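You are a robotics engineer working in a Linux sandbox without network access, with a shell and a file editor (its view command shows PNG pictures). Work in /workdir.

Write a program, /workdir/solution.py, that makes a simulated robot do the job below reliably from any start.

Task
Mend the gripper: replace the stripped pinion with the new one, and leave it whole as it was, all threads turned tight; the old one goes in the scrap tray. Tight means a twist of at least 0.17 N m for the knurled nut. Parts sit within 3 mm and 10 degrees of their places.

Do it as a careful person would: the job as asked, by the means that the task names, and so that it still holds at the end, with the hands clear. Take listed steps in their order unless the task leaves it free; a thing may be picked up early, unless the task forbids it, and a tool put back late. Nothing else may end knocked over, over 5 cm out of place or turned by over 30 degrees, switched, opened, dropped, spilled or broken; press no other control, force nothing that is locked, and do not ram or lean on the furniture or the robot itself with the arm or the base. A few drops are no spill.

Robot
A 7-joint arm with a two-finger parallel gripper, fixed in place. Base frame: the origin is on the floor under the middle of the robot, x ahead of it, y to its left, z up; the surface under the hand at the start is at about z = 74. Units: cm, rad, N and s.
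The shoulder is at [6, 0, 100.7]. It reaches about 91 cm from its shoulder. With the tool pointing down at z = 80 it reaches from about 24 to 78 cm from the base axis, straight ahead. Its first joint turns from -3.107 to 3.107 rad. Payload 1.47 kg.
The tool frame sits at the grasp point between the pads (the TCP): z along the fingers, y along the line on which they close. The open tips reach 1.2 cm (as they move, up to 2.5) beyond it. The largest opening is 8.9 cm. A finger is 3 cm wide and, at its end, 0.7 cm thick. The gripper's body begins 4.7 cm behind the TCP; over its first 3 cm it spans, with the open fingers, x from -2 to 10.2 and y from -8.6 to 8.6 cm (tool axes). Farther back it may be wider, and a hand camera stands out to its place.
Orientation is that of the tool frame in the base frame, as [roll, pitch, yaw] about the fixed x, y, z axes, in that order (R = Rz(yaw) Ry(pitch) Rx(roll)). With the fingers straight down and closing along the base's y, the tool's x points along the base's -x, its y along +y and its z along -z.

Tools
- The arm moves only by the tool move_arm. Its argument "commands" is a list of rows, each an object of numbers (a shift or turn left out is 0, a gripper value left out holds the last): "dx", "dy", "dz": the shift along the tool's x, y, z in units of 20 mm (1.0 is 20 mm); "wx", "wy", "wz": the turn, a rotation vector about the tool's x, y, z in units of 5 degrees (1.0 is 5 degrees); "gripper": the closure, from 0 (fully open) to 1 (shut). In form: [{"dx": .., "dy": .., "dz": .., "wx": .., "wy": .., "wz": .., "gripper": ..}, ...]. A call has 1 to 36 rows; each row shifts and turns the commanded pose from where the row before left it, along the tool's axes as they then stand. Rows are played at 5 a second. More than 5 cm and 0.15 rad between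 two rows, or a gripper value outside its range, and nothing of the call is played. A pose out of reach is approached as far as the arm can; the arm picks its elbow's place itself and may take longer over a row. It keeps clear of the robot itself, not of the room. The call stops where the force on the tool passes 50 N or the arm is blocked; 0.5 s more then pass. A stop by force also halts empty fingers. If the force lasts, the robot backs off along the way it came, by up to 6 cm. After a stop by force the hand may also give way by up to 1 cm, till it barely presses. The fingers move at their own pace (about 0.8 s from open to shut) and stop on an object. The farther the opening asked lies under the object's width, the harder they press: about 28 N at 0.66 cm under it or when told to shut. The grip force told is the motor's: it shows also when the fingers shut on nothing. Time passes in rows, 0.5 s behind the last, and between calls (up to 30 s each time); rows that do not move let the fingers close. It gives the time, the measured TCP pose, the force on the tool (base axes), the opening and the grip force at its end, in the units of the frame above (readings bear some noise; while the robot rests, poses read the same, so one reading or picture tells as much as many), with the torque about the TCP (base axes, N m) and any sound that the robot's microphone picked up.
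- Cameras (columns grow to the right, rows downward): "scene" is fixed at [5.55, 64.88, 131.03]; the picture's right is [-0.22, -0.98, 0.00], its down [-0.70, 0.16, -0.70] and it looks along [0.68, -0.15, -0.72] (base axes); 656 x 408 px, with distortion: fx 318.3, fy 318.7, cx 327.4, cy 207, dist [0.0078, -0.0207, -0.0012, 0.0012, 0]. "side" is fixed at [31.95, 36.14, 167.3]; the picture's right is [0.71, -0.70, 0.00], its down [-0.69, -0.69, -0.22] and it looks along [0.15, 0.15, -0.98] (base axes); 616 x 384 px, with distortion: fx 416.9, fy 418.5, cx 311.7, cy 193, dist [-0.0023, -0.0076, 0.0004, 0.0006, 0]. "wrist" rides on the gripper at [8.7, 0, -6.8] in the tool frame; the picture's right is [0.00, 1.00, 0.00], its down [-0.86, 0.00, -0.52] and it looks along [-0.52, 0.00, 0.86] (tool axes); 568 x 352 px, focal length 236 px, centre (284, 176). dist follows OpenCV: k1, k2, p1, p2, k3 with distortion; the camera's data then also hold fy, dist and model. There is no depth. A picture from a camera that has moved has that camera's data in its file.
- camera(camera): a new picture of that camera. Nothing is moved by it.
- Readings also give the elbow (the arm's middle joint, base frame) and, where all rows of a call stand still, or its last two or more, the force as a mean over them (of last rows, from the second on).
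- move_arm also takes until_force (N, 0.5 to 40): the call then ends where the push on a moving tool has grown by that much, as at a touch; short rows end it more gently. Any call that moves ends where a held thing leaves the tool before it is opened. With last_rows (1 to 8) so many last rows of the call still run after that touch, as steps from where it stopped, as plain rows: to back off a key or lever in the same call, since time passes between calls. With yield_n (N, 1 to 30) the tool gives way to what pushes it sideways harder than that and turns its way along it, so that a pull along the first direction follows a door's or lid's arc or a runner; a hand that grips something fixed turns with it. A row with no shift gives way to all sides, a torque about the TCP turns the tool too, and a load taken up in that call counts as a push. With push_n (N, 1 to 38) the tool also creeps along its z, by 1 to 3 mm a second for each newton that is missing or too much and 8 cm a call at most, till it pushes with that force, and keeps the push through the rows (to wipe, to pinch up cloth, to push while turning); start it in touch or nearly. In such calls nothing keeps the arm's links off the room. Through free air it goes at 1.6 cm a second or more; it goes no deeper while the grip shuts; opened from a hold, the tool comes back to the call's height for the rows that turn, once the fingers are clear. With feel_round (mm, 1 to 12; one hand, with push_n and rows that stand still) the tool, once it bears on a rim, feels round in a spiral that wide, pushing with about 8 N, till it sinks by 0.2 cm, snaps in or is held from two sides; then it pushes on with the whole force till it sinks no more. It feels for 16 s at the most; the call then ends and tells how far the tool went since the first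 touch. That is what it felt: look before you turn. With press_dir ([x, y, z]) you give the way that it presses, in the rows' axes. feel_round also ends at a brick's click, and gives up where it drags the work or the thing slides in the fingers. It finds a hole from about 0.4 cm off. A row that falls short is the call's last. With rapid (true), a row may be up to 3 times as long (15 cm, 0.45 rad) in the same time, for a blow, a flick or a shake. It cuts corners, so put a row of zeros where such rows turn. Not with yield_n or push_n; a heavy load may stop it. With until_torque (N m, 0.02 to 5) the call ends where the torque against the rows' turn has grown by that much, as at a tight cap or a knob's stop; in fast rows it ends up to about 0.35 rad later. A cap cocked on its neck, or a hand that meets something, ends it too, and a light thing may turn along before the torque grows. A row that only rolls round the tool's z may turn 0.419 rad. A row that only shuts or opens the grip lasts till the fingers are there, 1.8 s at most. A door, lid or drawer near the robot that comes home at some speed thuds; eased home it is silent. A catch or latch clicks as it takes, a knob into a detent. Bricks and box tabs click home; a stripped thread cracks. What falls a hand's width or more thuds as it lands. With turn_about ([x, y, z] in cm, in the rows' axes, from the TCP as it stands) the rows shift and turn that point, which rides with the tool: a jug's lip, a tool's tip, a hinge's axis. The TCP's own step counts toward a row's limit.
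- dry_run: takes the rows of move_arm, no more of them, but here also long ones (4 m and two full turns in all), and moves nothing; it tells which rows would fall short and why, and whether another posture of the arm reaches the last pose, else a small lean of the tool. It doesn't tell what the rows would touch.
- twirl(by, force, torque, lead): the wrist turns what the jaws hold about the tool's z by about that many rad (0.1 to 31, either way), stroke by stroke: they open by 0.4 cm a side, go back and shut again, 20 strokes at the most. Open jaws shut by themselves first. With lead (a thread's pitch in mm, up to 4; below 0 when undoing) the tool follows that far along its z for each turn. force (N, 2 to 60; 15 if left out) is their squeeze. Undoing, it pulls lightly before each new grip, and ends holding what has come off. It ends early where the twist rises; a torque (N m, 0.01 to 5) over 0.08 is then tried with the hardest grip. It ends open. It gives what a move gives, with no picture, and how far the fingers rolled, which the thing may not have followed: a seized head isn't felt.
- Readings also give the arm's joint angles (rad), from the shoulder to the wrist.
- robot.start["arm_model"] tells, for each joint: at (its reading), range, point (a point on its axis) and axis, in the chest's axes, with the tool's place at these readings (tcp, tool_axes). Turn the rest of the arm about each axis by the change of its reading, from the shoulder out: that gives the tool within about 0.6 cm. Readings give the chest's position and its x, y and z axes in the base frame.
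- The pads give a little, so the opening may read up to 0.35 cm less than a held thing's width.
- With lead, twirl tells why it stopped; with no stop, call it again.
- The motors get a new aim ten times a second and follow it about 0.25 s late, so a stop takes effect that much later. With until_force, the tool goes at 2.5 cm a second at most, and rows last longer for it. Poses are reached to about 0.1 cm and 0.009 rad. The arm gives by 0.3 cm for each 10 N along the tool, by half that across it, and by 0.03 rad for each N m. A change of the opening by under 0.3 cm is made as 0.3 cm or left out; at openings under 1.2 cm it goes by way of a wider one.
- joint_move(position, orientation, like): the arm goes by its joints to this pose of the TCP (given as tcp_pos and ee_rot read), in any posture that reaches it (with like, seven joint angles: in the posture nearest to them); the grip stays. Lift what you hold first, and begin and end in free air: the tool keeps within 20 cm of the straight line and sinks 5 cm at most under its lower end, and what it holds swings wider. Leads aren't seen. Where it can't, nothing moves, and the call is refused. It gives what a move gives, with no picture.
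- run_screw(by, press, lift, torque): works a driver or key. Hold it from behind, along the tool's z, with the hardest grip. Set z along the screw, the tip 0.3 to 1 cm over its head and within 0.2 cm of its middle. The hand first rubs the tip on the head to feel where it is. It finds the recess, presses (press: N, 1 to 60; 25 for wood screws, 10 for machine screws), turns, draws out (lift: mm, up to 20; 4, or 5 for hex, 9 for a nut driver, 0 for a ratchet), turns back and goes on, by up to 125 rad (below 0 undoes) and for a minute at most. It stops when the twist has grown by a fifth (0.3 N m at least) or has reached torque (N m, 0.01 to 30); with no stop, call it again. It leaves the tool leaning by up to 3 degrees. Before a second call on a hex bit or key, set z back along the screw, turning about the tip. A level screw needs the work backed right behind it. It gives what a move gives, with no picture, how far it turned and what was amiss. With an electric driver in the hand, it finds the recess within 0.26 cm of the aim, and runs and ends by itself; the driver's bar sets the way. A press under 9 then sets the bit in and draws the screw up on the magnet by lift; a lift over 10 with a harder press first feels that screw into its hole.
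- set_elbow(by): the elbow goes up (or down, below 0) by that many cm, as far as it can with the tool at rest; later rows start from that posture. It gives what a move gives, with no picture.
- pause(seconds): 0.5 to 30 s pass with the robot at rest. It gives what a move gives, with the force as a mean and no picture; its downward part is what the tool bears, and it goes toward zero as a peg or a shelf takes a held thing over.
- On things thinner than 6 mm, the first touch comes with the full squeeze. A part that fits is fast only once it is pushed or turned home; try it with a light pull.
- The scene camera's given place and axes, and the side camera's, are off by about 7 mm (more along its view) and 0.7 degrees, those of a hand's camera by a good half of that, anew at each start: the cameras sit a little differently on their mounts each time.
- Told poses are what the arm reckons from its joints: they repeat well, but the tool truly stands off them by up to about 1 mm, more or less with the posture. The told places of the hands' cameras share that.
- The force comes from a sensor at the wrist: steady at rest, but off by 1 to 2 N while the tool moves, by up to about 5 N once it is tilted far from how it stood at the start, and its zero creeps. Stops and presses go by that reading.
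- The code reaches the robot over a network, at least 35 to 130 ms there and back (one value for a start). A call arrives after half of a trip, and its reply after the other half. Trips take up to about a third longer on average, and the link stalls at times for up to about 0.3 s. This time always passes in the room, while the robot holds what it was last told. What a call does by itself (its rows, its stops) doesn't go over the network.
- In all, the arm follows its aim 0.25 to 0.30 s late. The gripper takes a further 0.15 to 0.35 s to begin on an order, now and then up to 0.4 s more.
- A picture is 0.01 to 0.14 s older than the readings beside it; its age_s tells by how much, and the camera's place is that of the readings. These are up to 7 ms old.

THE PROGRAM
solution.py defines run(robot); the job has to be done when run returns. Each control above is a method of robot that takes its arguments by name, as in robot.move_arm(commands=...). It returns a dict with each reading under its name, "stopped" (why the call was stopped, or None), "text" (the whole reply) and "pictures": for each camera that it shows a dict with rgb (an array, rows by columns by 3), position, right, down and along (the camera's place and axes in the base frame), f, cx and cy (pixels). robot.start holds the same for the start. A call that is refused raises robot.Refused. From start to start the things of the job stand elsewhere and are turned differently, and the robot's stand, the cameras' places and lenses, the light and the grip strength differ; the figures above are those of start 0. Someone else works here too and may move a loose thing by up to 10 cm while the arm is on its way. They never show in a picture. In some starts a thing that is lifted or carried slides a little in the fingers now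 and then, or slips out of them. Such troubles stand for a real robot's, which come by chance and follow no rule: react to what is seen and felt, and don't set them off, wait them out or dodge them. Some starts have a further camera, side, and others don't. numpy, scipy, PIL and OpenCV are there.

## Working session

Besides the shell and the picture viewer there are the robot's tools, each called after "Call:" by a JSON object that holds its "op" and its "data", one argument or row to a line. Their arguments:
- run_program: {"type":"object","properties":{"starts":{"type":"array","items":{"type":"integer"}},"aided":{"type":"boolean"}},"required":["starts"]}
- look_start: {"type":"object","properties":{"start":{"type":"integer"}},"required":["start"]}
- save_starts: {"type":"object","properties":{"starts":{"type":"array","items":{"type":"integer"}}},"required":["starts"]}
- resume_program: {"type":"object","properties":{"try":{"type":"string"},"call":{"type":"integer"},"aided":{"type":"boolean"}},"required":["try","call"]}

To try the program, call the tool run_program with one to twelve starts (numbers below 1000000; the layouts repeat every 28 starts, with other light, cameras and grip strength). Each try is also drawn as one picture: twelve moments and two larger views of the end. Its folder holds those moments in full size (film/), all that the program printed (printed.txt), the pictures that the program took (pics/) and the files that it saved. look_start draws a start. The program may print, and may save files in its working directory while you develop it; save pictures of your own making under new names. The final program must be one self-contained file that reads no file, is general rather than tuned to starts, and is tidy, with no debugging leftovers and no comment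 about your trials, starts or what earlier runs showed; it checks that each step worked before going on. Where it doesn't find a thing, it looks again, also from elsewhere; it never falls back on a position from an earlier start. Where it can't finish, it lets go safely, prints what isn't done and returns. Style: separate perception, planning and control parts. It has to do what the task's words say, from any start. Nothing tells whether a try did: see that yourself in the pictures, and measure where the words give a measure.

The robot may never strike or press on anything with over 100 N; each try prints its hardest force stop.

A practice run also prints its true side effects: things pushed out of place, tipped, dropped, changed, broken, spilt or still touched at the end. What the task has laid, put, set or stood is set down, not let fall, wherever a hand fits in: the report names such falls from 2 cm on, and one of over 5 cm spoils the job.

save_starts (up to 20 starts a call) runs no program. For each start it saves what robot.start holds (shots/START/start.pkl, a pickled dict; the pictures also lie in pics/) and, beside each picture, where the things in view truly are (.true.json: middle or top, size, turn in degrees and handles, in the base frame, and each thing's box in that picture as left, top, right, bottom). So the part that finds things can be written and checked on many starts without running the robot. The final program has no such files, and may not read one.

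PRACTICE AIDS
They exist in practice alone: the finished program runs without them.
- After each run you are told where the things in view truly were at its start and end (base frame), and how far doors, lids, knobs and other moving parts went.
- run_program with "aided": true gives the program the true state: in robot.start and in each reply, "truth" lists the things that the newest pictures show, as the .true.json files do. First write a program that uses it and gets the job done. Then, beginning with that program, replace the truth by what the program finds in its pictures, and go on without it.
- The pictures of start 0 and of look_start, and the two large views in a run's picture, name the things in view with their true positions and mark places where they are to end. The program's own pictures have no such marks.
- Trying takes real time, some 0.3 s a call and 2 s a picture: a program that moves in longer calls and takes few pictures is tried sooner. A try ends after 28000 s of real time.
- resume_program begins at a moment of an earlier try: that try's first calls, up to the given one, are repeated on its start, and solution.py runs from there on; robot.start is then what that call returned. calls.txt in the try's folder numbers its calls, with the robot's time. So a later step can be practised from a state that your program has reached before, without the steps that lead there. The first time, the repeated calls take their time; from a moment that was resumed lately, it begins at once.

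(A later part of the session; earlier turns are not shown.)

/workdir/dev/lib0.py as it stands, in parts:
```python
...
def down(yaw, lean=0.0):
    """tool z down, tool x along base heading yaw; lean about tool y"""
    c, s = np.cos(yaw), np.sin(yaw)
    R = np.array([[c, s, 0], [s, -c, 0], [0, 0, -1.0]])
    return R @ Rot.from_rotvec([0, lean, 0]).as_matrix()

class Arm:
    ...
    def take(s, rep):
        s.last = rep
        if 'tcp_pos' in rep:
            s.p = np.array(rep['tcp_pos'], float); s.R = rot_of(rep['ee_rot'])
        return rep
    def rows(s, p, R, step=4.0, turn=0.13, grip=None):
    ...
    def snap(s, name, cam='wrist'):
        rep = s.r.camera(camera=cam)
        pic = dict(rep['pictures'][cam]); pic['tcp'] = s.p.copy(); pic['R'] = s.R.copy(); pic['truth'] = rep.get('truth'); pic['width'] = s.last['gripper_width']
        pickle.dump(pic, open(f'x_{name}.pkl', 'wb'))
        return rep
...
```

```bash
cd /workdir; grep -v -E "^(chest|elbow|joint|contact)" runs/008_start0/printed.txt | cut -c1-250 | head -90
```

```text
grip 0.55 [35.46, 56.74, 81.15] F [1.3, 0.3, -0.3] w 4.01 0.0 t 485.4 None
go [35.5 56.8 85. ] -> [35.5, 56.84, 84.99] [-3.14, 0.002, -2.309] F [1.0, 0.4, -0.5] T [-0.06, 0.13, -0.01] w 4.01 0.0 t 486.2 None []
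[ 0.04012375  0.04456194 -0.99820054]
go [41.82 63.31 84.  ] -> [41.8, 63.36, 84.03] [3.138, 0.06, -2.302] F [1.0, 0.8, -0.4] T [-0.1, 0.13, -0.01] w 4.01 0.1 t 487.5 None []
go [41.82 63.31 77.2 ] -> [41.91, 63.21, 77.2] [3.14, 0.059, -2.304] F [1.0, 0.5, -0.6] T [-0.06, 0.12, 0.0] w 4.01 0.1 t 490.9 None []
grip 1.0 [41.83, 63.25, 77.21] F [1.1, 0.7, -0.4] w 2.79 27.8 t 492.4 None
go [41.82 63.31 85.  ] -> [41.76, 63.35, 84.97] [3.14, 0.059, -2.304] F [1.1, 0.5, -1.6] T [-0.06, 0.14, 0.0] w 2.79 28.4 t 493.5 None []
go [35.42 56.71 85.  ] -> [35.51, 56.7, 85.01] [3.138, 0.059, -2.304] F [0.8, 0.3, -1.7] T [-0.04, 0.1, -0.01] w 2.79 27.9 t 494.9 None []
go [35.42 56.71 84.  ] -> [35.41, 56.74, 83.98] [3.14, 0.061, -2.302] F [1.1, 0.4, -1.6] T [-0.04, 0.14, 0.0] w 2.79 27.9 t 495.8 None []
[('gripper cover', [35.5, 56.8, 81.7], -42.0, 0, [80.8, 82.6])]
go [35.42 56.71 81.  ] -> [35.46, 56.75, 81.51] [3.14, 0.061, -2.304] F [1.2, 0.2, -0.6] T [-0.01, 0.16, -0.01] w 2.79 28.1 t 499.5 stopped in row 15: the force on the tool changed by as much as was asked; the commanded pose now lies on the row's lin
[('gripper cover', [35.5, 56.8, 79.2], -42.0, 0, [78.3, 80.1])]
grip 0.55 [35.47, 56.75, 81.51] F [1.1, 0.6, -0.4] w 4.05 0.0 t 500.8 None
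go [35.5 56.8 85. ] -> [35.49, 56.74, 85.01] [3.138, 0.0, -2.304] F [1.0, 0.4, -0.2] T [-0.04, 0.14, -0.01] w 4.05 0.1 t 501.7 None []
[('gripper cover', [35.5, 56.8, 79.2], -42.0, 0, [78.3, 80.1])]
go [24.4 64.1 85. ] -> [24.31, 64.1, 84.86] [-3.136, 0.005, -2.798] F [0.7, 0.5, -0.7] T [-0.05, 0.11, -0.01] w 4.05 0.1 t 503.4 None []
go [24.4  64.1  76.75] -> [24.38, 64.09, 76.79] [-3.135, 0.005, -2.798] F [1.2, 0.3, -0.4] T [-0.03, 0.17, -0.02] w 4.05 0.2 t 507.3 None []
grip 1.0 [24.39, 64.09, 76.8] F [1.3, 0.3, -0.2] w 2.31 27.6 t 508.7 None
go [24.4 64.1 85. ] -> [24.37, 64.04, 85.0] [-3.134, 0.005, -2.796] F [1.3, 0.0, -1.0] T [-0.01, 0.18, -0.02] w 2.31 28.0 t 509.9 None []
go [39.66 53.05 85.  ] -> [39.71, 53.03, 84.92] [3.14, -0.007, -3.107] F [1.3, 0.2, -0.9] T [-0.03, 0.17, -0.02] w 2.31 27.6 t 511.7 None []
go [39.66 53.05 83.3 ] -> [39.63, 53.11, 83.31] [3.138, -0.007, -3.105] F [1.2, 0.5, -0.9] T [-0.06, 0.18, -0.02] w 2.31 28.0 t 512.5 None []
[('knurled nut', [20.4, 59.5, 74.7], -26.0, 0, [74.0, 75.5]), ('knurled nut', [39.6, 53.1, 81.3], -43.0, 1, [80.5, 82.1])]
go [39.66 53.05 81.5 ] -> [39.7, 53.05, 82.09] [3.14, -0.007, -3.105] F [1.7, 1.1, -0.7] T [-0.07, 0.1, -0.02] w 2.31 27.8 t 514.8 stopped in row 8: the force on the tool changed by as much as was asked; the commanded pose now lies on the row's line,
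[('knurled nut', [20.4, 59.5, 74.7], -26.0, 0, [74.0, 75.5]), ('knurled nut', [39.6, 53.0, 80.0], -43.0, 0, [79.3, 80.8])]
clock: 580.6
tcp_pos: [39.7, 52.96, 81.72]
ee_rot: [3.136, 0.002, -2.064]
mean force: [0.71, 0.29, -0.59]
torque: [-0.08, 0.18, -0.02]
gripper_width: 3.54
grasp_force: 0.0
fingers rolled: 20.944
strokes: 7
[('knurled nut', [20.4, 59.5, 74.7], -26.0, 0, [74.0, 75.5]), ('knurled nut', [39.6, 53.0, 79.7], -163.0, 0, [79.0, 80.5])]
clock: 641.0
tcp_pos: [39.62, 53.05, 81.38]
ee_rot: [-3.135, 0.011, -2.074]
mean force: [1.1, 0.7, -0.25]
torque: [-0.12, 0.17, -0.02]
gripper_width: 3.54
grasp_force: 0.0
fingers rolled: 15.708
strokes: 6
[('knurled nut', [20.4, 59.5, 74.7], -26.0, 0, [74.0, 75.5]), ('knurled nut', [39.6, 53.0, 79.5], 17.0, 0, [78.7, 80.2])]
clock: 663.9
tcp_pos: [39.62, 53.04, 81.34]
ee_rot: [-3.136, -0.002, -0.539]
mean force: [0.78, 0.49, -0.19]
torque: [-0.06, 0.11, -0.02]
gripper_width: 3.54
grasp_force: 0.1
fingers rolled: 1.449
strokes: 3
stopped: the twist at the wrist rose to the torque asked for
[('knurled nut', [20.4, 59.5, 74.7], -26.0, 0, [74.0, 75.5]), ('knurled nut', [39.6, 53.0, 79.4], -74.0, 0, [78.7, 80.2])]
```

```bash
cd /workdir; cat > dev/e7.py <<'EOF'
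def show(r, *names):
    print('    ', [(t['name'], t['centre'], t['yaw'], t['tilt']) for t in r['truth'] if t['name'] in names and 'centre' in t])
def run(robot):
    a = Arm(robot)
    def mv(rows, **kw):
        r = a.take(robot.move_arm(commands=rows, **kw))
        print(rows[0], len(rows), '->', r['tcp_pos'], r['ee_rot'], r['joint angles'], r['contact_force'], r.get('mean force'), r['clock'], (r['stopped'] or '')[:30])
        return r
    for i in range(3): mv([dict(dx=0.0)])
    for i in range(8): mv([dict(dx=0.01)])
    for i in range(8): mv([dict(dx=-0.01)])
    for i in range(6): mv([dict(dy=0.01)])
    for i in range(6): mv([dict(dy=-0.01)])
    for i in range(3):
        mv([dict(dz=-1.0)]); mv([dict(dx=0.0)]); mv([dict(dx=0.0)] * 5)
        mv([dict(dz=1.0)]); mv([dict(dx=0.0)]); mv([dict(dx=0.0)] * 5)
    mv([dict(dx=1.0)] * 3 + [dict(dx=0.0)] * 3); mv([dict(dx=0.0)]);
    mv([dict(dx=-1.0)] * 3 + [dict(dx=0.0)] * 3); mv([dict(dx=0.0)]);
    mv([dict(dy=1.0)] * 3 + [dict(dx=0.0)] * 3); mv([dict(dx=0.0)]);
    mv([dict(dy=-1.0)] * 3 + [dict(dx=0.0)] * 3); mv([dict(dx=0.0)]);
    print(robot.dry_run(commands=[dict(dx=-10.0), dict(dz=2.0)]))
    print(robot.dry_run(commands=[dict(dx=1.0), dict(dz=2.0)]))
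    print(robot.pause(seconds=1.0)['text'])
EOF
cat dev/lib0.py dev/e7.py > solution.py
```

```text
(no output)
```

Call:
{"op": "resume_program", "data": {
  "try": "007_start0",
  "call": 105,
  "aided": true
}}

```text
start 0: the program ran to its end; ended at 537 s after 60 calls; force stops 0; side effects: gr pinion is still touched; picture: runs/009_start0/film.png
truly, at the start (base frame, cm): gripper body middle [34.1, 55.3, 77.0], turned -42.0 degrees; pinion middle [46.0, 44.3, 75.5], turned -44.0 degrees; gripper cover middle [35.5, 56.8, 79.2], turned -42.0 degrees; knurled nut middle [31.4, 60.6, 79.4], turned -42.0 degrees; knurled nut middle [39.6, 53.1, 79.4], turned -42.0 degrees; stripped pinion middle [35.5, 56.8, 78.7], turned -42.0 degrees; scrap tray top [58.6, 36.7, 74.4], turned -162.0 degrees; scrap tray middle [58.6, 36.7, 75.4], turned -162.0 degrees; coil spring middle [75.7, 25.9, 76.7], turned -45.0 degrees; blue carriage middle [73.4, 14.0, 75.2], turned -57.0 degrees; coil spring middle [79.1, 22.5, 76.7], turned -45.0 degrees
truly, at the end (base frame, cm): gripper body middle [34.1, 55.3, 77.0], turned -42.0 degrees; pinion middle [35.4, 56.8, 81.9], turned -48.0 degrees; gripper cover middle [41.9, 63.4, 74.9], turned -42.0 degrees; knurled nut middle [20.4, 59.5, 74.7], turned -26.0 degrees; knurled nut middle [24.4, 64.1, 74.7], turned -25.0 degrees; stripped pinion middle [58.6, 36.7, 75.9], turned -42.0 degrees; scrap tray top [58.6, 36.7, 74.4], turned -161.0 degrees; yellow plug middle [18.0, 78.6, 74.6], turned -45.0 degrees; scrap tray middle [58.6, 36.7, 75.4], turned -161.0 degrees; yellow air line middle [8.7, 73.0, 74.3]; yellow plug middle [14.2, 82.4, 74.6], turned -45.0 degrees; gripper leaflet middle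 [66.6, 73.7, 87.3], turned -34.0 degrees; blue plug middle [9.9, 86.0, 74.6], turned -45.0 degrees; blue air line middle [0.5, 80.4, 74.3]
, 77.5, 74.2], [-3.0, 74.1, 74.2], [8.4, 84.5, 74.6], [4.6, 88.3, 74.6]], 'top_z': 74.6}], 'pictures': {}}
{'stopped': None, 'text': 'every row is in reach', 'every row is in reach': '', 'truth': [{'name': 'gripper body', 'centre': [34.1, 55.3, 77.0], 'size': [16.0, 14.2, 6.1], 'yaw': -42.0, 'tilt': 0, 'foot_top_z': [74.0, 80.1]}, {'name': 'pinion', 'centre': [35.4, 56.8, 81.9], 'size': [3.4, 3.4, 3.0], 'yaw': -48.0, 'tilt': 0, 'foot_top_z': [80.4, 83.4]}, {'name': 'gripper cover', 'centre': [41.9, 63.4, 74.9], 'size': [13.2, 6.8, 1.8], 'yaw': -42.0, 'tilt': 0, 'foot_top_z': [74.0, 75.8]}, {'name': 'knurled nut', 'centre': [20.4, 59.5, 74.7], 'size': [2.4, 2.4, 1.5], 'yaw': -26.0, 'tilt': 0, 'foot_top_z': [74.0, 75.5]}, {'name': 'knurled nut', 'centre': [24.4, 64.1, 74.7], 'size': [2.4, 2.4, 1.5], 'yaw': -25.0, 'tilt': 0, 'foot_top_z': [74.0, 75.5]}, {'name': 'stripped pinion', 'centre': [58.6, 36.7, 75.9], 'size': [3.4, 3.4, 3.0], 'yaw': -42.0, 'tilt': 0, 'foot_top_z': [74.4, 77.4]}, {'name': 'scrap tray', 'top': [58.6, 36.7, 74.4], 'size': [11.2, 9.2], 'yaw': -161.0}, {'name': 'yellow plug', 'centre': [18.0, 78.6, 74.6], 'size': [1.3, 1.3, 4.5], 'yaw': -45.0, 'tilt': 90, 'foot_top_z': [74.0, 75.3]}, {'name': 'scrap tray', 'centre': [58.6, 36.7, 75.4], 'size': [12.0, 10.0, 2.8], 'yaw': -161.0, 'tilt': 0, 'foot_top_z': [74.0, 76.8]}, {'name': 'yellow air line', 'centre': [8.7, 73.0, 74.3], 'corners': [[2.8, 69.6, 74.2], [5.7, 66.9, 74.2], [16.5, 77.1, 74.6], [12.7, 80.9, 74.6]], 'top_z': 74.6}, {'name': 'yellow plug', 'centre': [14.2, 82.4, 74.6], 'size': [1.3, 1.3, 4.5], 'yaw': -45.0, 'tilt': 90, 'foot_top_z': [74.0, 75.3]}, {'name':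 'gripper leaflet', 'centre': [66.6, 73.7, 87.3], 'size': [42.0, 19.3, 26.5], 'yaw': -34.0, 'tilt': 0, 'foot_top_z': [74.0, 100.5]}, {'name': 'blue plug', 'centre': [9.9, 86.0, 74.6], 'size': [1.3, 1.3, 4.5], 'yaw': -45.0, 'tilt': 90, 'foot_top_z': [74.0, 75.3]}, {'name': 'blue air line', 'centre': [0.5, 80.4, 74.3], 'corners': [[-5.5, 77.5, 74.2], [-3.0, 74.1, 74.2], [8.4, 84.5, 74.6], [4.6, 88.3, 74.6]], 'top_z': 74.6}], 'pictures': {}}
clock: 537.3
tcp_pos: [35.46, 56.77, 84.37]
ee_rot: [-3.14, 0.0, -2.309]
contact_force: [1.3, 0.3, -0.9]
mean force: [1.2, 0.32, -0.96]
torque: [-0.04, 0.18, -0.01]
gripper_width: 1.6
grasp_force: 27.7
joint angles: [0.562, 0.867, 0.796, 1.37, -0.635, 1.166, -2.546]
elbow: [24.89, 16.3, 116.8]
chest position: [-0.02, 0.0, 100.7]
chest axes: [[1.0, 0.0, 0.0], [0.0, 1.0, 0.0], [0.0, 0.0, 1.0]]
```

```bash
cd /workdir; cut -c1-600 runs/009_start0/printed.txt | sed -e "s/'truth'.*//" 
```

```text
{'dx': 0.0} 1 -> [35.5, 56.77, 84.5] [-3.14, 0.0, -2.309] [0.569, 0.86, 0.782, 1.37, -0.623, 1.164, -2.553] [0.9, 0.5, -1.0] [1.17, 0.46, -1.09] 479.5 
{'dx': 0.0} 1 -> [35.5, 56.77, 84.51] [-3.14, 0.0, -2.309] [0.569, 0.86, 0.782, 1.37, -0.623, 1.164, -2.553] [1.2, 0.5, -1.0] [1.14, 0.47, -1.1] 480.5 
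{'dx': 0.0} 1 -> [35.5, 56.77, 84.51] [-3.14, 0.0, -2.309] [0.569, 0.86, 0.782, 1.37, -0.623, 1.164, -2.553] [1.3, 0.3, -1.1] [1.14, 0.47, -1.07] 481.3 
{'dx': 0.01} 1 -> [35.5, 56.77, 84.48] [-3.14, 0.0, -2.309] [0.569, 0.86, 0.782, 1.37, -0.623, 1.162, -2.553] [1.2, 0.5, -1.0] None 482.1 
{'dx': 0.01} 1 -> [35.5, 56.77, 84.48] [-3.14, 0.0, -2.309] [0.569, 0.86, 0.782, 1.37, -0.623, 1.162, -2.553] [1.0, 0.7, -1.2] None 483.0 
{'dx': 0.01} 1 -> [35.5, 56.77, 84.48] [-3.14, 0.0, -2.309] [0.569, 0.86, 0.782, 1.37, -0.623, 1.162, -2.553] [1.2, 0.3, -1.1] None 483.8 
{'dx': 0.01} 1 -> [35.5, 56.77, 84.48] [-3.14, 0.0, -2.309] [0.569, 0.86, 0.782, 1.37, -0.623, 1.162, -2.553] [1.2, 0.3, -1.1] None 484.6 
{'dx': 0.01} 1 -> [35.35, 56.7, 84.42] [-3.14, 0.0, -2.309] [0.565, 0.857, 0.784, 1.377, -0.623, 1.159, -2.55] [0.9, 0.4, -1.0] None 486.2 
{'dx': 0.01} 1 -> [35.37, 56.69, 84.43] [-3.14, 0.0, -2.309] [0.565, 0.857, 0.784, 1.377, -0.623, 1.159, -2.55] [1.0, 0.5, -1.1] None 487.1 
{'dx': 0.01} 1 -> [35.37, 56.69, 84.43] [-3.14, 0.0, -2.309] [0.565, 0.857, 0.784, 1.377, -0.623, 1.159, -2.55] [1.2, 0.5, -1.0] None 487.9 
{'dx': 0.01} 1 -> [35.37, 56.69, 84.43] [-3.14, 0.0, -2.309] [0.565, 0.857, 0.784, 1.377, -0.623, 1.159, -2.55] [1.1, 0.7, -1.2] None 488.7 
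{'dx': -0.01} 1 -> [35.37, 56.69, 84.43] [-3.14, 0.0, -2.309] [0.565, 0.857, 0.784, 1.377, -0.623, 1.159, -2.55] [0.9, 0.4, -1.1] None 489.5 
{'dx': -0.01} 1 -> [35.37, 56.69, 84.43] [-3.14, 0.0, -2.309] [0.565, 0.857, 0.784, 1.377, -0.623, 1.159, -2.55] [1.0, 0.3, -1.1] None 490.3 
{'dx': -0.01} 1 -> [35.37, 56.69, 84.43] [-3.14, 0.0, -2.309] [0.565, 0.857, 0.784, 1.377, -0.623, 1.159, -2.55] [1.1, 0.4, -1.1] None 491.1 
{'dx': -0.01} 1 -> [35.37, 56.69, 84.43] [-3.14, 0.0, -2.309] [0.565, 0.857, 0.784, 1.377, -0.623, 1.159, -2.55] [1.0, 0.4, -1.2] None 492.0 
{'dx': -0.01} 1 -> [35.4, 56.79, 84.4] [-3.14, 0.0, -2.309] [0.569, 0.86, 0.782, 1.372, -0.623, 1.161, -2.552] [0.9, 0.4, -1.3] None 492.8 
{'dx': -0.01} 1 -> [35.4, 56.79, 84.4] [-3.14, 0.0, -2.309] [0.569, 0.86, 0.782, 1.372, -0.623, 1.161, -2.552] [0.9, 0.4, -0.9] None 493.6 
{'dx': -0.01} 1 -> [35.4, 56.79, 84.4] [-3.14, 0.0, -2.309] [0.569, 0.86, 0.782, 1.372, -0.623, 1.161, -2.552] [0.9, 0.5, -1.2] None 494.4 
{'dx': -0.01} 1 -> [35.4, 56.79, 84.4] [-3.14, 0.0, -2.309] [0.569, 0.86, 0.782, 1.372, -0.623, 1.161, -2.552] [0.6, 0.3, -1.1] None 495.3 
{'dy': 0.01} 1 -> [35.4, 56.79, 84.4] [-3.14, 0.0, -2.309] [0.569, 0.86, 0.782, 1.372, -0.623, 1.161, -2.552] [0.8, 0.3, -1.2] None 496.1 
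{'dy': 0.01} 1 -> [35.4, 56.79, 84.4] [-3.14, 0.0, -2.309] [0.569, 0.86, 0.782, 1.372, -0.623, 1.161, -2.552] [0.9, 0.6, -0.9] None 496.9 
{'dy': 0.01} 1 -> [35.4, 56.79, 84.4] [-3.14, 0.0, -2.309] [0.569, 0.86, 0.782, 1.372, -0.623, 1.161, -2.552] [0.6, 0.4, -0.9] None 497.7 
{'dy': 0.01} 1 -> [35.43, 56.89, 84.5] [-3.14, 0.0, -2.309] [0.572, 0.862, 0.782, 1.365, -0.623, 1.166, -2.552] [0.8, 0.5, -1.1] None 498.5 
{'dy': 0.01} 1 -> [35.43, 56.89, 84.46] [-3.14, 0.0, -2.309] [0.572, 0.864, 0.782, 1.365, -0.623, 1.164, -2.552] [0.8, 0.6, -1.1] None 499.4 
{'dy': 0.01} 1 -> [35.43, 56.89, 84.45] [-3.14, 0.0, -2.309] [0.572, 0.864, 0.782, 1.365, -0.623, 1.164, -2.552] [0.9, 0.4, -1.2] None 500.2 
{'dy': -0.01} 1 -> [35.43, 56.89, 84.46] [-3.14, 0.0, -2.309] [0.572, 0.864, 0.782, 1.365, -0.623, 1.164, -2.552] [0.9, 0.5, -1.2] None 501.0 
{'dy': -0.01} 1 -> [35.43, 56.89, 84.46] [-3.14, 0.0, -2.309] [0.572, 0.864, 0.782, 1.365, -0.623, 1.164, -2.552] [1.0, 0.3, -1.2] None 501.8 
{'dy': -0.01} 1 -> [35.43, 56.89, 84.46] [-3.14, 0.0, -2.309] [0.572, 0.864, 0.782, 1.365, -0.623, 1.164, -2.552] [0.6, 0.6, -1.2] None 502.7 
{'dy': -0.01} 1 -> [35.43, 56.89, 84.46] [-3.14, 0.0, -2.309] [0.572, 0.864, 0.782, 1.365, -0.623, 1.164, -2.552] [0.8, 0.7, -1.1] None 503.5 
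{'dy': -0.01} 1 -> [35.43, 56.89, 84.46] [-3.14, 0.0, -2.309] [0.572, 0.864, 0.782, 1.365, -0.623, 1.164, -2.552] [0.8, 0.6, -1.3] None 504.3 
{'dy': -0.01} 1 -> [35.5, 56.76, 84.41] [-3.14, 0.0, -2.309] [0.569, 0.86, 0.782, 1.37, -0.623, 1.162, -2.553] [0.9, 0.5, -1.2] None 505.1 
{'dz': -1.0} 1 -> [35.47, 56.79, 86.4] [-3.14, -0.002, -2.309] [0.569, 0.84, 0.794, 1.347, -0.606, 1.204, -2.562] [1.0, 0.5, -1.0] None 505.9 
{'dx': 0.0} 1 -> [35.47, 56.85, 86.46] [-3.14, 0.0, -2.309] [0.571, 0.84, 0.794, 1.346, -0.606, 1.203, -2.564] [1.3, 0.2, -1.2] [1.25, 0.32, -1.22] 506.8 
{'dx': 0.0} 5 -> [35.47, 56.84, 86.46] [-3.14, 0.0, -2.309] [0.571, 0.84, 0.794, 1.346, -0.606, 1.203, -2.564] [1.3, 0.5, -1.4] [1.24, 0.34, -1.24] 508.4 
{'dz': 1.0} 1 -> [35.47, 56.82, 84.49] [-3.14, 0.002, -2.309] [0.571, 0.86, 0.78, 1.368, -0.623, 1.162, -2.553] [1.4, 0.5, -1.2] None 509.2 
{'dx': 0.0} 1 -> [35.46, 56.79, 84.46] [-3.14, 0.0, -2.309] [0.571, 0.86, 0.78, 1.37, -0.621, 1.162, -2.553] [1.1, 0.4, -1.1] [1.21, 0.39, -1.14] 510.0 
{'dx': 0.0} 5 -> [35.46, 56.79, 84.46] [-3.14, 0.0, -2.309] [0.571, 0.86, 0.78, 1.37, -0.621, 1.162, -2.553] [1.2, 0.6, -1.0] [1.2, 0.42, -1.13] 511.7 
{'dz': -1.0} 1 -> [35.45, 56.82, 86.38] [-3.14, 0.0, -2.309] [0.571, 0.84, 0.792, 1.349, -0.606, 1.201, -2.562] [1.1, 0.3, -1.4] None 512.5 
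{'dx': 0.0} 1 -> [35.47, 56.84, 86.41] [-3.14, 0.0, -2.309] [0.571, 0.84, 0.792, 1.347, -0.606, 1.201, -2.562] [1.4, 0.3, -1.1] [1.26, 0.43, -1.23] 513.3 
{'dx': 0.0} 5 -> [35.46, 56.84, 86.41] [-3.14, 0.0, -2.309] [0.571, 0.84, 0.792, 1.347, -0.606, 1.201, -2.562] [1.3, 0.5, -1.1] [1.27, 0.43, -1.18] 515.0 
{'dz': 1.0} 1 -> [35.43, 56.83, 84.52] [-3.14, 0.002, -2.309] [0.571, 0.859, 0.78, 1.37, -0.621, 1.162, -2.553] [1.5, 0.2, -1.3] None 515.8 
{'dx': 0.0} 1 -> [35.43, 56.81, 84.46] [-3.14, 0.0, -2.309] [0.571, 0.86, 0.778, 1.37, -0.621, 1.162, -2.553] [1.2, 0.3, -1.2] [1.26, 0.34, -1.24] 516.6 
{'dx': 0.0} 5 -> [35.43, 56.81, 84.47] [-3.14, 0.0, -2.309] [0.571, 0.86, 0.78, 1.37, -0.621, 1.162, -2.553] [1.5, 0.3, -1.2] [1.25, 0.35, -1.22] 518.2 
{'dz': -1.0} 1 -> [35.45, 56.79, 86.44] [-3.14, 0.0, -2.309] [0.571, 0.838, 0.791, 1.349, -0.604, 1.201, -2.564] [1.2, 0.5, -1.3] None 519.2 
{'dx': 0.0} 1 -> [35.45, 56.79, 86.44] [-3.14, 0.0, -2.309] [0.571, 0.838, 0.791, 1.349, -0.604, 1.201, -2.564] [1.4, 0.6, -1.1] [1.3, 0.39, -1.23] 520.0 
{'dx': 0.0} 5 -> [35.45, 56.79, 86.44] [-3.14, 0.0, -2.309] [0.571, 0.838, 0.791, 1.349, -0.604, 1.201, -2.564] [1.4, 0.4, -1.2] [1.3, 0.4, -1.24] 521.6 
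{'dz': 1.0} 1 -> [35.45, 56.82, 84.46] [-3.14, 0.002, -2.309] [0.572, 0.859, 0.778, 1.37, -0.62, 1.161, -2.553] [1.2, 0.6, -1.3] None 522.5 
{'dx': 0.0} 1 -> [35.44, 56.8, 84.43] [-3.14, 0.0, -2.309] [0.572, 0.859, 0.778, 1.37, -0.62, 1.161, -2.553] [1.1, 0.6, -1.2] [1.12, 0.52, -1.32] 523.3 
{'dx': 0.0} 5 -> [35.44, 56.8, 84.44] [-3.14, 0.0, -2.309] [0.572, 0.859, 0.778, 1.37, -0.62, 1.161, -2.553] [0.9, 0.5, -1.5] [1.16, 0.52, -1.31] 525.0 
{'dx': 1.0} 6 -> [31.44, 52.31, 84.37] [-3.14, 0.0, -2.309] [0.421, 0.7, 0.869, 1.695, -0.609, 1.04, -2.478] [1.3, 0.5, -1.2] [1.11, 0.35, -1.12] 526.8 
{'dx': 0.0} 1 -> [31.44, 52.31, 84.37] [-3.14, 0.0, -2.309] [0.421, 0.7, 0.869, 1.695, -0.609, 1.04, -2.478] [1.4, 0.5, -1.1] [1.35, 0.6, -1.14] 527.6 
{'dx': -1.0} 6 -> [35.48, 56.78, 84.41] [-3.14, 0.0, -2.309] [0.56, 0.869, 0.799, 1.368, -0.639, 1.168, -2.545] [1.3, 0.6, -1.3] [1.38, 0.65, -1.07] 529.5 
{'dx': 0.0} 1 -> [35.48, 56.78, 84.42] [-3.14, 0.0, -2.309] [0.56, 0.869, 0.799, 1.368, -0.639, 1.168, -2.545] [1.1, 0.5, -1.3] [1.16, 0.45, -1.14] 530.3 
{'dy': 1.0} 6 -> [30.99, 60.8, 84.43] [-3.14, 0.0, -2.309] [0.702, 0.929, 0.782, 1.25, -0.648, 1.215, -2.477] [1.4, 0.5, -1.1] [1.19, 0.66, -1.1] 532.2 
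{'dx': 0.0} 1 -> [30.99, 60.8, 84.43] [-3.14, 0.0, -2.309] [0.702, 0.929, 0.782, 1.25, -0.648, 1.215, -2.477] [1.2, 0.4, -1.2] [1.31, 0.45, -1.16] 533.0 
{'dy': -1.0} 6 -> [35.46, 56.76, 84.37] [-3.14, 0.0, -2.309] [0.562, 0.867, 0.796, 1.37, -0.635, 1.166, -2.546] [1.0, 0.2, -0.9] [1.32, 0.22, -1.13] 534.9 
{'dx': 0.0} 1 -> [35.46, 56.77, 84.37] [-3.14, 0.0, -2.309] [0.562, 0.867, 0.796, 1.37, -0.635, 1.166, -2.546] [1.1, 0.3, -1.1] [1.21, 0.34, -0.97] 535.7 
{'stopped': None, 'text': 'would fall short: row 1, 2 (row 1: the arm is stretched; short by 11.8 cm and 0.0 rad; no clear posture reaches the last pose from here)', 'would fall short': 'row 1, 2 (row 1: the arm is stretched; short by 11.8 cm and 0.0 rad; no clear posture reaches the last pose from here)', 
{'stopped': None, 'text': 'every row is in reach', 'every row is in reach': '', 
clock: 537.3
tcp_pos: [35.46, 56.77, 84.37]
ee_rot: [-3.14, 0.0, -2.309]
contact_force: [1.3, 0.3, -0.9]
mean force: [1.2, 0.32, -0.96]
torque: [-0.04, 0.18, -0.01]
gripper_width: 1.6
grasp_force: 27.7
joint angles: [0.562, 0.867, 0.796, 1.37, -0.635, 1.166, -2.546]
elbow: [24.89, 16.3, 116.8]
chest position: [-0.02, 0.0, 100.7]
chest axes: [[1.0, 0.0, 0.0], [0.0, 1.0, 0.0], [0.0, 0.0, 1.0]]
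```

```bash
cd /workdir; cat > dev/lib1.py <<'EOF'
class Arm2(Arm):
    """tracks the commanded pose"""
    def __init__(s, robot):
        super().__init__(robot); s.cp = s.p.copy(); s.cR = s.R.copy()
    def go(s, p, R=None, step=4.0, turn=0.13, grip=None, still=0, quiet=False, **kw):
        R = s.cR if R is None else R
        s.p, s.R = s.cp, s.cR
        rows = s.rows(p, R, step, turn, grip) + [dict(dx=0.0)] * still
        rep = s.take(s.r.move_arm(commands=rows, **kw))
        if rep['stopped']:
            a = np.array(p) - s.cp; t = (s.p - s.cp) @ a / (a @ a + 1e-9)
            s.cp = s.cp + np.clip(t, 0, 1) * a; s.cR = R
        else: s.cp, s.cR = np.array(p, float), R
        if not quiet: print('go', np.round(p, 2), '->', rep['tcp_pos'], rep['ee_rot'], 'F', rep['contact_force'], 'T', rep['torque'], 'w', rep['gripper_width'], 't', rep['clock'], (rep['stopped'] or '')[:50])
        return rep
def show(r, *names):
    print('    ', [(t['name'], t['centre'], t['yaw'], t['tilt']) for t in r['truth'] if t['name'] in names and 'centre' in t])
Z = np.array([0, 0, 1.0])
EOF
cat > dev/e8.py <<'EOF'
def run(robot):
    a = Arm2(robot)
    c = np.array([35.5, 56.8, 0]); yaw = np.radians(-42); h = yaw - np.pi / 2
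    ex = np.array([np.cos(yaw), np.sin(yaw), 0]); ey = np.array([-ex[1], ex[0], 0])
    for dx, dy, dyaw in [(0.1, 0, 0), (0, 0.1, 0), (0.17, 0, 0), (0, -0.17, 0), (-0.25, 0, 0), (0, 0, 4), (0, 0, -7), (0, 0, 10), (0, 0, 15), (0, 0, 0)]:
        print('== trial', dx, dy, dyaw)
        p = c + dx * ex + dy * ey
        r = a.go(p + 84.5 * Z, down(h + np.radians(dyaw)), step=0.5, still=2); show(r, 'pinion')
        r = a.go(p + 80.9 * Z, step=0.2, until_force=5); show(r, 'pinion', 'gripper body')
        a.go(p + 84.5 * Z, step=0.5, quiet=True)
    a.snap('z')
EOF
cat dev/lib0.py dev/lib1.py dev/e8.py > solution.py
```

```text
(no output)
```

Call:
{"op": "resume_program", "data": {
  "try": "007_start0",
  "call": 105,
  "aided": true
}}

```text
start 0: the program ran to its end; ended at 544 s after 31 calls; force stops 0; side effects: gr pinion is still touched; picture: runs/010_start0/film.png
truly, at the start (base frame, cm): gripper body middle [34.1, 55.3, 77.0], turned -42.0 degrees; pinion middle [46.0, 44.3, 75.5], turned -44.0 degrees; gripper cover middle [35.5, 56.8, 79.2], turned -42.0 degrees; knurled nut middle [31.4, 60.6, 79.4], turned -42.0 degrees; knurled nut middle [39.6, 53.1, 79.4], turned -42.0 degrees; stripped pinion middle [35.5, 56.8, 78.7], turned -42.0 degrees; scrap tray top [58.6, 36.7, 74.4], turned -162.0 degrees; scrap tray middle [58.6, 36.7, 75.4], turned -162.0 degrees; coil spring middle [75.7, 25.9, 76.7], turned -45.0 degrees; blue carriage middle [73.4, 14.0, 75.2], turned -57.0 degrees; coil spring middle [79.1, 22.5, 76.7], turned -45.0 degrees
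truly, at the end (base frame, cm): gripper body middle [34.1, 55.3, 77.0], turned -42.0 degrees; pinion middle [35.4, 56.8, 82.0], turned -48.0 degrees; gripper cover middle [41.9, 63.4, 74.9], turned -42.0 degrees; knurled nut middle [20.4, 59.5, 74.7], turned -26.0 degrees; knurled nut middle [24.4, 64.1, 74.7], turned -25.0 degrees; stripped pinion middle [58.6, 36.7, 75.9], turned -42.0 degrees; scrap tray top [58.6, 36.7, 74.4], turned -161.0 degrees; yellow plug middle [18.0, 78.6, 74.6], turned -45.0 degrees; scrap tray middle [58.6, 36.7, 75.4], turned -161.0 degrees; yellow air line middle [8.7, 73.0, 74.3]; yellow plug middle [14.2, 82.4, 74.6], turned -45.0 degrees; gripper leaflet middle [66.6, 73.7, 87.3], turned -34.0 degrees; blue plug middle [9.9, 86.0, 74.6], turned -45.0 degrees; blue air line middle [0.5, 80.4, 74.3]
02, -2.3] F [1.1, 0.7, -0.2] T [-0.08, 0.15, -0.01] w 1.6 t 507.6 stopped in row 11: the force on the tool changed b
     [('gripper body', [34.1, 55.3, 77.0], -42.0, 0), ('pinion', [35.3, 57.0, 80.4], -47.0, 0)]
== trial 0 0 4
go [35.5 56.8 84.5] -> [35.47, 56.82, 84.43] [-3.14, 0.002, -2.23] F [0.9, 0.4, -1.3] T [-0.04, 0.12, -0.01] w 1.6 t 510.3 
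     [('pinion', [35.4, 56.8, 81.9], -43.0, 0)]
go [35.5 56.8 80.9] -> [35.5, 56.84, 81.18] [-3.14, 0.005, -2.231] F [2.1, 1.0, 0.3] T [-0.06, 0.16, 0.0] w 1.6 t 514.7 stopped in row 18: the force on the tool changed b
     [('gripper body', [34.1, 55.3, 77.0], -42.0, 0), ('pinion', [35.5, 56.8, 78.7], -43.0, 0)]
== trial 0 0 -7
go [35.5 56.8 84.5] -> [35.45, 56.8, 84.46] [3.14, -0.003, -2.424] F [1.1, 0.5, -1.1] T [-0.07, 0.15, -0.01] w 1.6 t 518.1 
     [('pinion', [35.4, 56.8, 82.0], -54.0, 0)]
go [35.5 56.8 80.9] -> [35.52, 56.84, 82.08] [3.14, 0.002, -2.424] F [2.1, 1.0, 0.1] T [-0.07, 0.16, -0.01] w 1.6 t 521.9 stopped in row 16: the force on the tool changed b
     [('gripper body', [34.1, 55.3, 77.0], -42.0, 0), ('pinion', [35.5, 56.8, 79.6], -54.0, 0)]
== trial 0 0 10
go [35.5 56.8 84.5] -> [35.45, 56.79, 84.49] [3.14, 0.004, -2.131] F [1.4, 0.4, -1.1] T [-0.04, 0.2, -0.01] w 1.6 t 525.1 
     [('pinion', [35.4, 56.8, 82.0], -38.0, 0)]
go [35.5 56.8 80.9] -> [35.53, 56.86, 82.06] [3.14, 0.004, -2.131] F [2.0, 0.7, 0.1] T [-0.06, 0.11, -0.02] w 1.6 t 528.7 stopped in row 15: the force on the tool changed b
     [('gripper body', [34.1, 55.3, 77.0], -42.0, 0), ('pinion', [35.5, 56.8, 79.6], -38.0, 0)]
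== trial 0 0 15
go [35.5 56.8 84.5] -> [35.46, 56.77, 84.57] [3.141, -0.002, -2.042] F [1.1, 0.6, -1.0] T [-0.07, 0.15, -0.02] w 1.6 t 531.6 
     [('pinion', [35.4, 56.7, 82.1], -32.0, 0)]
go [35.5 56.8 80.9] -> [35.5, 56.85, 82.08] [-3.14, -0.002, -2.042] F [2.0, 0.5, 0.5] T [-0.01, 0.13, -0.02] w 1.6 t 535.3 stopped in row 16: the force on the tool changed b
     [('gripper body', [34.1, 55.3, 77.0], -42.0, 0), ('pinion', [35.5, 56.8, 79.6], -33.0, 0)]
== trial 0 0 0
go [35.5 56.8 84.5] -> [35.46, 56.79, 84.41] [3.142, -0.004, -2.295] F [1.2, 0.1, -1.1] T [-0.01, 0.17, -0.02] w 1.6 t 538.6 
     [('pinion', [35.4, 56.8, 82.0], -47.0, 0)]
go [35.5 56.8 80.9] -> [35.51, 56.86, 82.08] [-3.14, -0.002, -2.295] F [2.0, 0.7, 0.2] T [-0.03, 0.12, -0.01] w 1.6 t 542.2 stopped in row 15: the force on the tool changed b
     [('gripper body', [34.1, 55.3, 77.0], -42.0, 0), ('pinion', [35.5, 56.8, 79.6], -47.0, 0)]
```

```bash
cd /workdir; cut -c1-300 runs/010_start0/printed.txt
```

```text
== trial 0.1 0 0
go [35.57 56.73 84.5 ] -> [35.61, 56.71, 84.46] [-3.14, 0.0, -2.3] F [1.0, 0.5, -1.2] T [-0.06, 0.14, -0.01] w 1.6 t 480.0 
     [('pinion', [35.6, 56.7, 82.0], -47.0, 0)]
go [35.57 56.73 80.9 ] -> [35.66, 56.75, 82.88] [-3.14, 0.0, -2.3] F [1.0, 0.1, 0.3] T [-0.05, 0.14, -0.01] w 1.6 t 482.8 stopped in row 11: the force on the tool changed b
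     [('gripper body', [34.1, 55.3, 77.0], -42.0, 0), ('pinion', [35.6, 56.7, 80.4], -47.0, 0)]
== trial 0 0.1 0
go [35.57 56.87 84.5 ] -> [35.57, 56.79, 84.46] [-3.14, 0.0, -2.3] F [0.9, 0.6, -1.2] T [-0.07, 0.12, -0.01] w 1.6 t 485.6 
     [('pinion', [35.5, 56.8, 82.0], -47.0, 0)]
go [35.57 56.87 80.9 ] -> [35.55, 56.87, 82.06] [-3.14, 0.002, -2.3] F [1.0, 0.2, -0.3] T [-0.03, 0.17, -0.01] w 1.6 t 489.2 stopped in row 15: the force on the tool changed b
     [('gripper body', [34.1, 55.3, 77.0], -42.0, 0), ('pinion', [35.5, 56.8, 79.6], -47.0, 0)]
== trial 0.17 0 0
go [35.63 56.69 84.5 ] -> [35.57, 56.73, 84.47] [-3.14, 0.0, -2.3] F [1.2, 0.3, -1.1] T [-0.04, 0.15, -0.01] w 1.6 t 492.8 
     [('pinion', [35.5, 56.7, 82.0], -47.0, 0)]
go [35.63 56.69 80.9 ] -> [35.54, 56.82, 82.07] [-3.142, 0.004, -2.3] F [1.9, 3.3, -0.4] T [0.09, 0.17, -0.01] w 1.6 t 496.4 stopped in row 15: the force on the tool changed b
     [('gripper body', [34.1, 55.3, 77.0], -42.0, 0), ('pinion', [35.5, 56.8, 79.6], -47.0, 0)]
== trial 0 -0.17 0
go [35.39 56.67 84.5 ] -> [35.36, 56.69, 84.57] [-3.14, 0.0, -2.3] F [1.2, 0.3, -1.2] T [-0.04, 0.16, -0.02] w 1.6 t 499.3 
     [('pinion', [35.3, 56.7, 82.1], -47.0, 0)]
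go [35.39 56.67 80.9 ] -> [35.33, 56.7, 82.85] [-3.14, 0.002, -2.3] F [1.2, 0.7, -0.1] T [-0.03, 0.13, -0.01] w 1.6 t 502.1 stopped in row 12: the force on the tool changed b
     [('gripper body', [34.1, 55.3, 77.0], -42.0, 0), ('pinion', [35.3, 56.7, 80.4], -47.0, 0)]
== trial -0.25 0 0
go [35.31 56.97 84.5 ] -> [35.23, 56.94, 84.52] [-3.14, 0.0, -2.3] F [1.1, 0.4, -1.4] T [-0.05, 0.15, -0.01] w 1.6 t 504.8 
     [('pinion', [35.2, 56.9, 82.1], -47.0, 0)]
go [35.31 56.97 80.9 ] -> [35.28, 56.98, 82.88] [-3.14, 0.002, -2.3] F [1.1, 0.7, -0.2] T [-0.08, 0.15, -0.01] w 1.6 t 507.6 stopped in row 11: the force on the tool changed b
     [('gripper body', [34.1, 55.3, 77.0], -42.0, 0), ('pinion', [35.3, 57.0, 80.4], -47.0, 0)]
== trial 0 0 4
go [35.5 56.8 84.5] -> [35.47, 56.82, 84.43] [-3.14, 0.002, -2.23] F [0.9, 0.4, -1.3] T [-0.04, 0.12, -0.01] w 1.6 t 510.3 
     [('pinion', [35.4, 56.8, 81.9], -43.0, 0)]
go [35.5 56.8 80.9] -> [35.5, 56.84, 81.18] [-3.14, 0.005, -2.231] F [2.1, 1.0, 0.3] T [-0.06, 0.16, 0.0] w 1.6 t 514.7 stopped in row 18: the force on the tool changed b
     [('gripper body', [34.1, 55.3, 77.0], -42.0, 0), ('pinion', [35.5, 56.8, 78.7], -43.0, 0)]
== trial 0 0 -7
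go [35.5 56.8 84.5] -> [35.45, 56.8, 84.46] [3.14, -0.003, -2.424] F [1.1, 0.5, -1.1] T [-0.07, 0.15, -0.01] w 1.6 t 518.1 
     [('pinion', [35.4, 56.8, 82.0], -54.0, 0)]
go [35.5 56.8 80.9] -> [35.52, 56.84, 82.08] [3.14, 0.002, -2.424] F [2.1, 1.0, 0.1] T [-0.07, 0.16, -0.01] w 1.6 t 521.9 stopped in row 16: the force on the tool changed b
     [('gripper body', [34.1, 55.3, 77.0], -42.0, 0), ('pinion', [35.5, 56.8, 79.6], -54.0, 0)]
== trial 0 0 10
go [35.5 56.8 84.5] -> [35.45, 56.79, 84.49] [3.14, 0.004, -2.131] F [1.4, 0.4, -1.1] T [-0.04, 0.2, -0.01] w 1.6 t 525.1 
     [('pinion', [35.4, 56.8, 82.0], -38.0, 0)]
go [35.5 56.8 80.9] -> [35.53, 56.86, 82.06] [3.14, 0.004, -2.131] F [2.0, 0.7, 0.1] T [-0.06, 0.11, -0.02] w 1.6 t 528.7 stopped in row 15: the force on the tool changed b
     [('gripper body', [34.1, 55.3, 77.0], -42.0, 0), ('pinion', [35.5, 56.8, 79.6], -38.0, 0)]
== trial 0 0 15
go [35.5 56.8 84.5] -> [35.46, 56.77, 84.57] [3.141, -0.002, -2.042] F [1.1, 0.6, -1.0] T [-0.07, 0.15, -0.02] w 1.6 t 531.6 
     [('pinion', [35.4, 56.7, 82.1], -32.0, 0)]
go [35.5 56.8 80.9] -> [35.5, 56.85, 82.08] [-3.14, -0.002, -2.042] F [2.0, 0.5, 0.5] T [-0.01, 0.13, -0.02] w 1.6 t 535.3 stopped in row 16: the force on the tool changed b
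     [('gripper body', [34.1, 55.3, 77.0], -42.0, 0), ('pinion', [35.5, 56.8, 79.6], -33.0, 0)]
== trial 0 0 0
go [35.5 56.8 84.5] -> [35.46, 56.79, 84.41] [3.142, -0.004, -2.295] F [1.2, 0.1, -1.1] T [-0.01, 0.17, -0.02] w 1.6 t 538.6 
     [('pinion', [35.4, 56.8, 82.0], -47.0, 0)]
go [35.5 56.8 80.9] -> [35.51, 56.86, 82.08] [-3.14, -0.002, -2.295] F [2.0, 0.7, 0.2] T [-0.03, 0.12, -0.01] w 1.6 t 542.2 stopped in row 15: the force on the tool changed b
     [('gripper body', [34.1, 55.3, 77.0], -42.0, 0), ('pinion', [35.5, 56.8, 79.6], -47.0, 0)]
```

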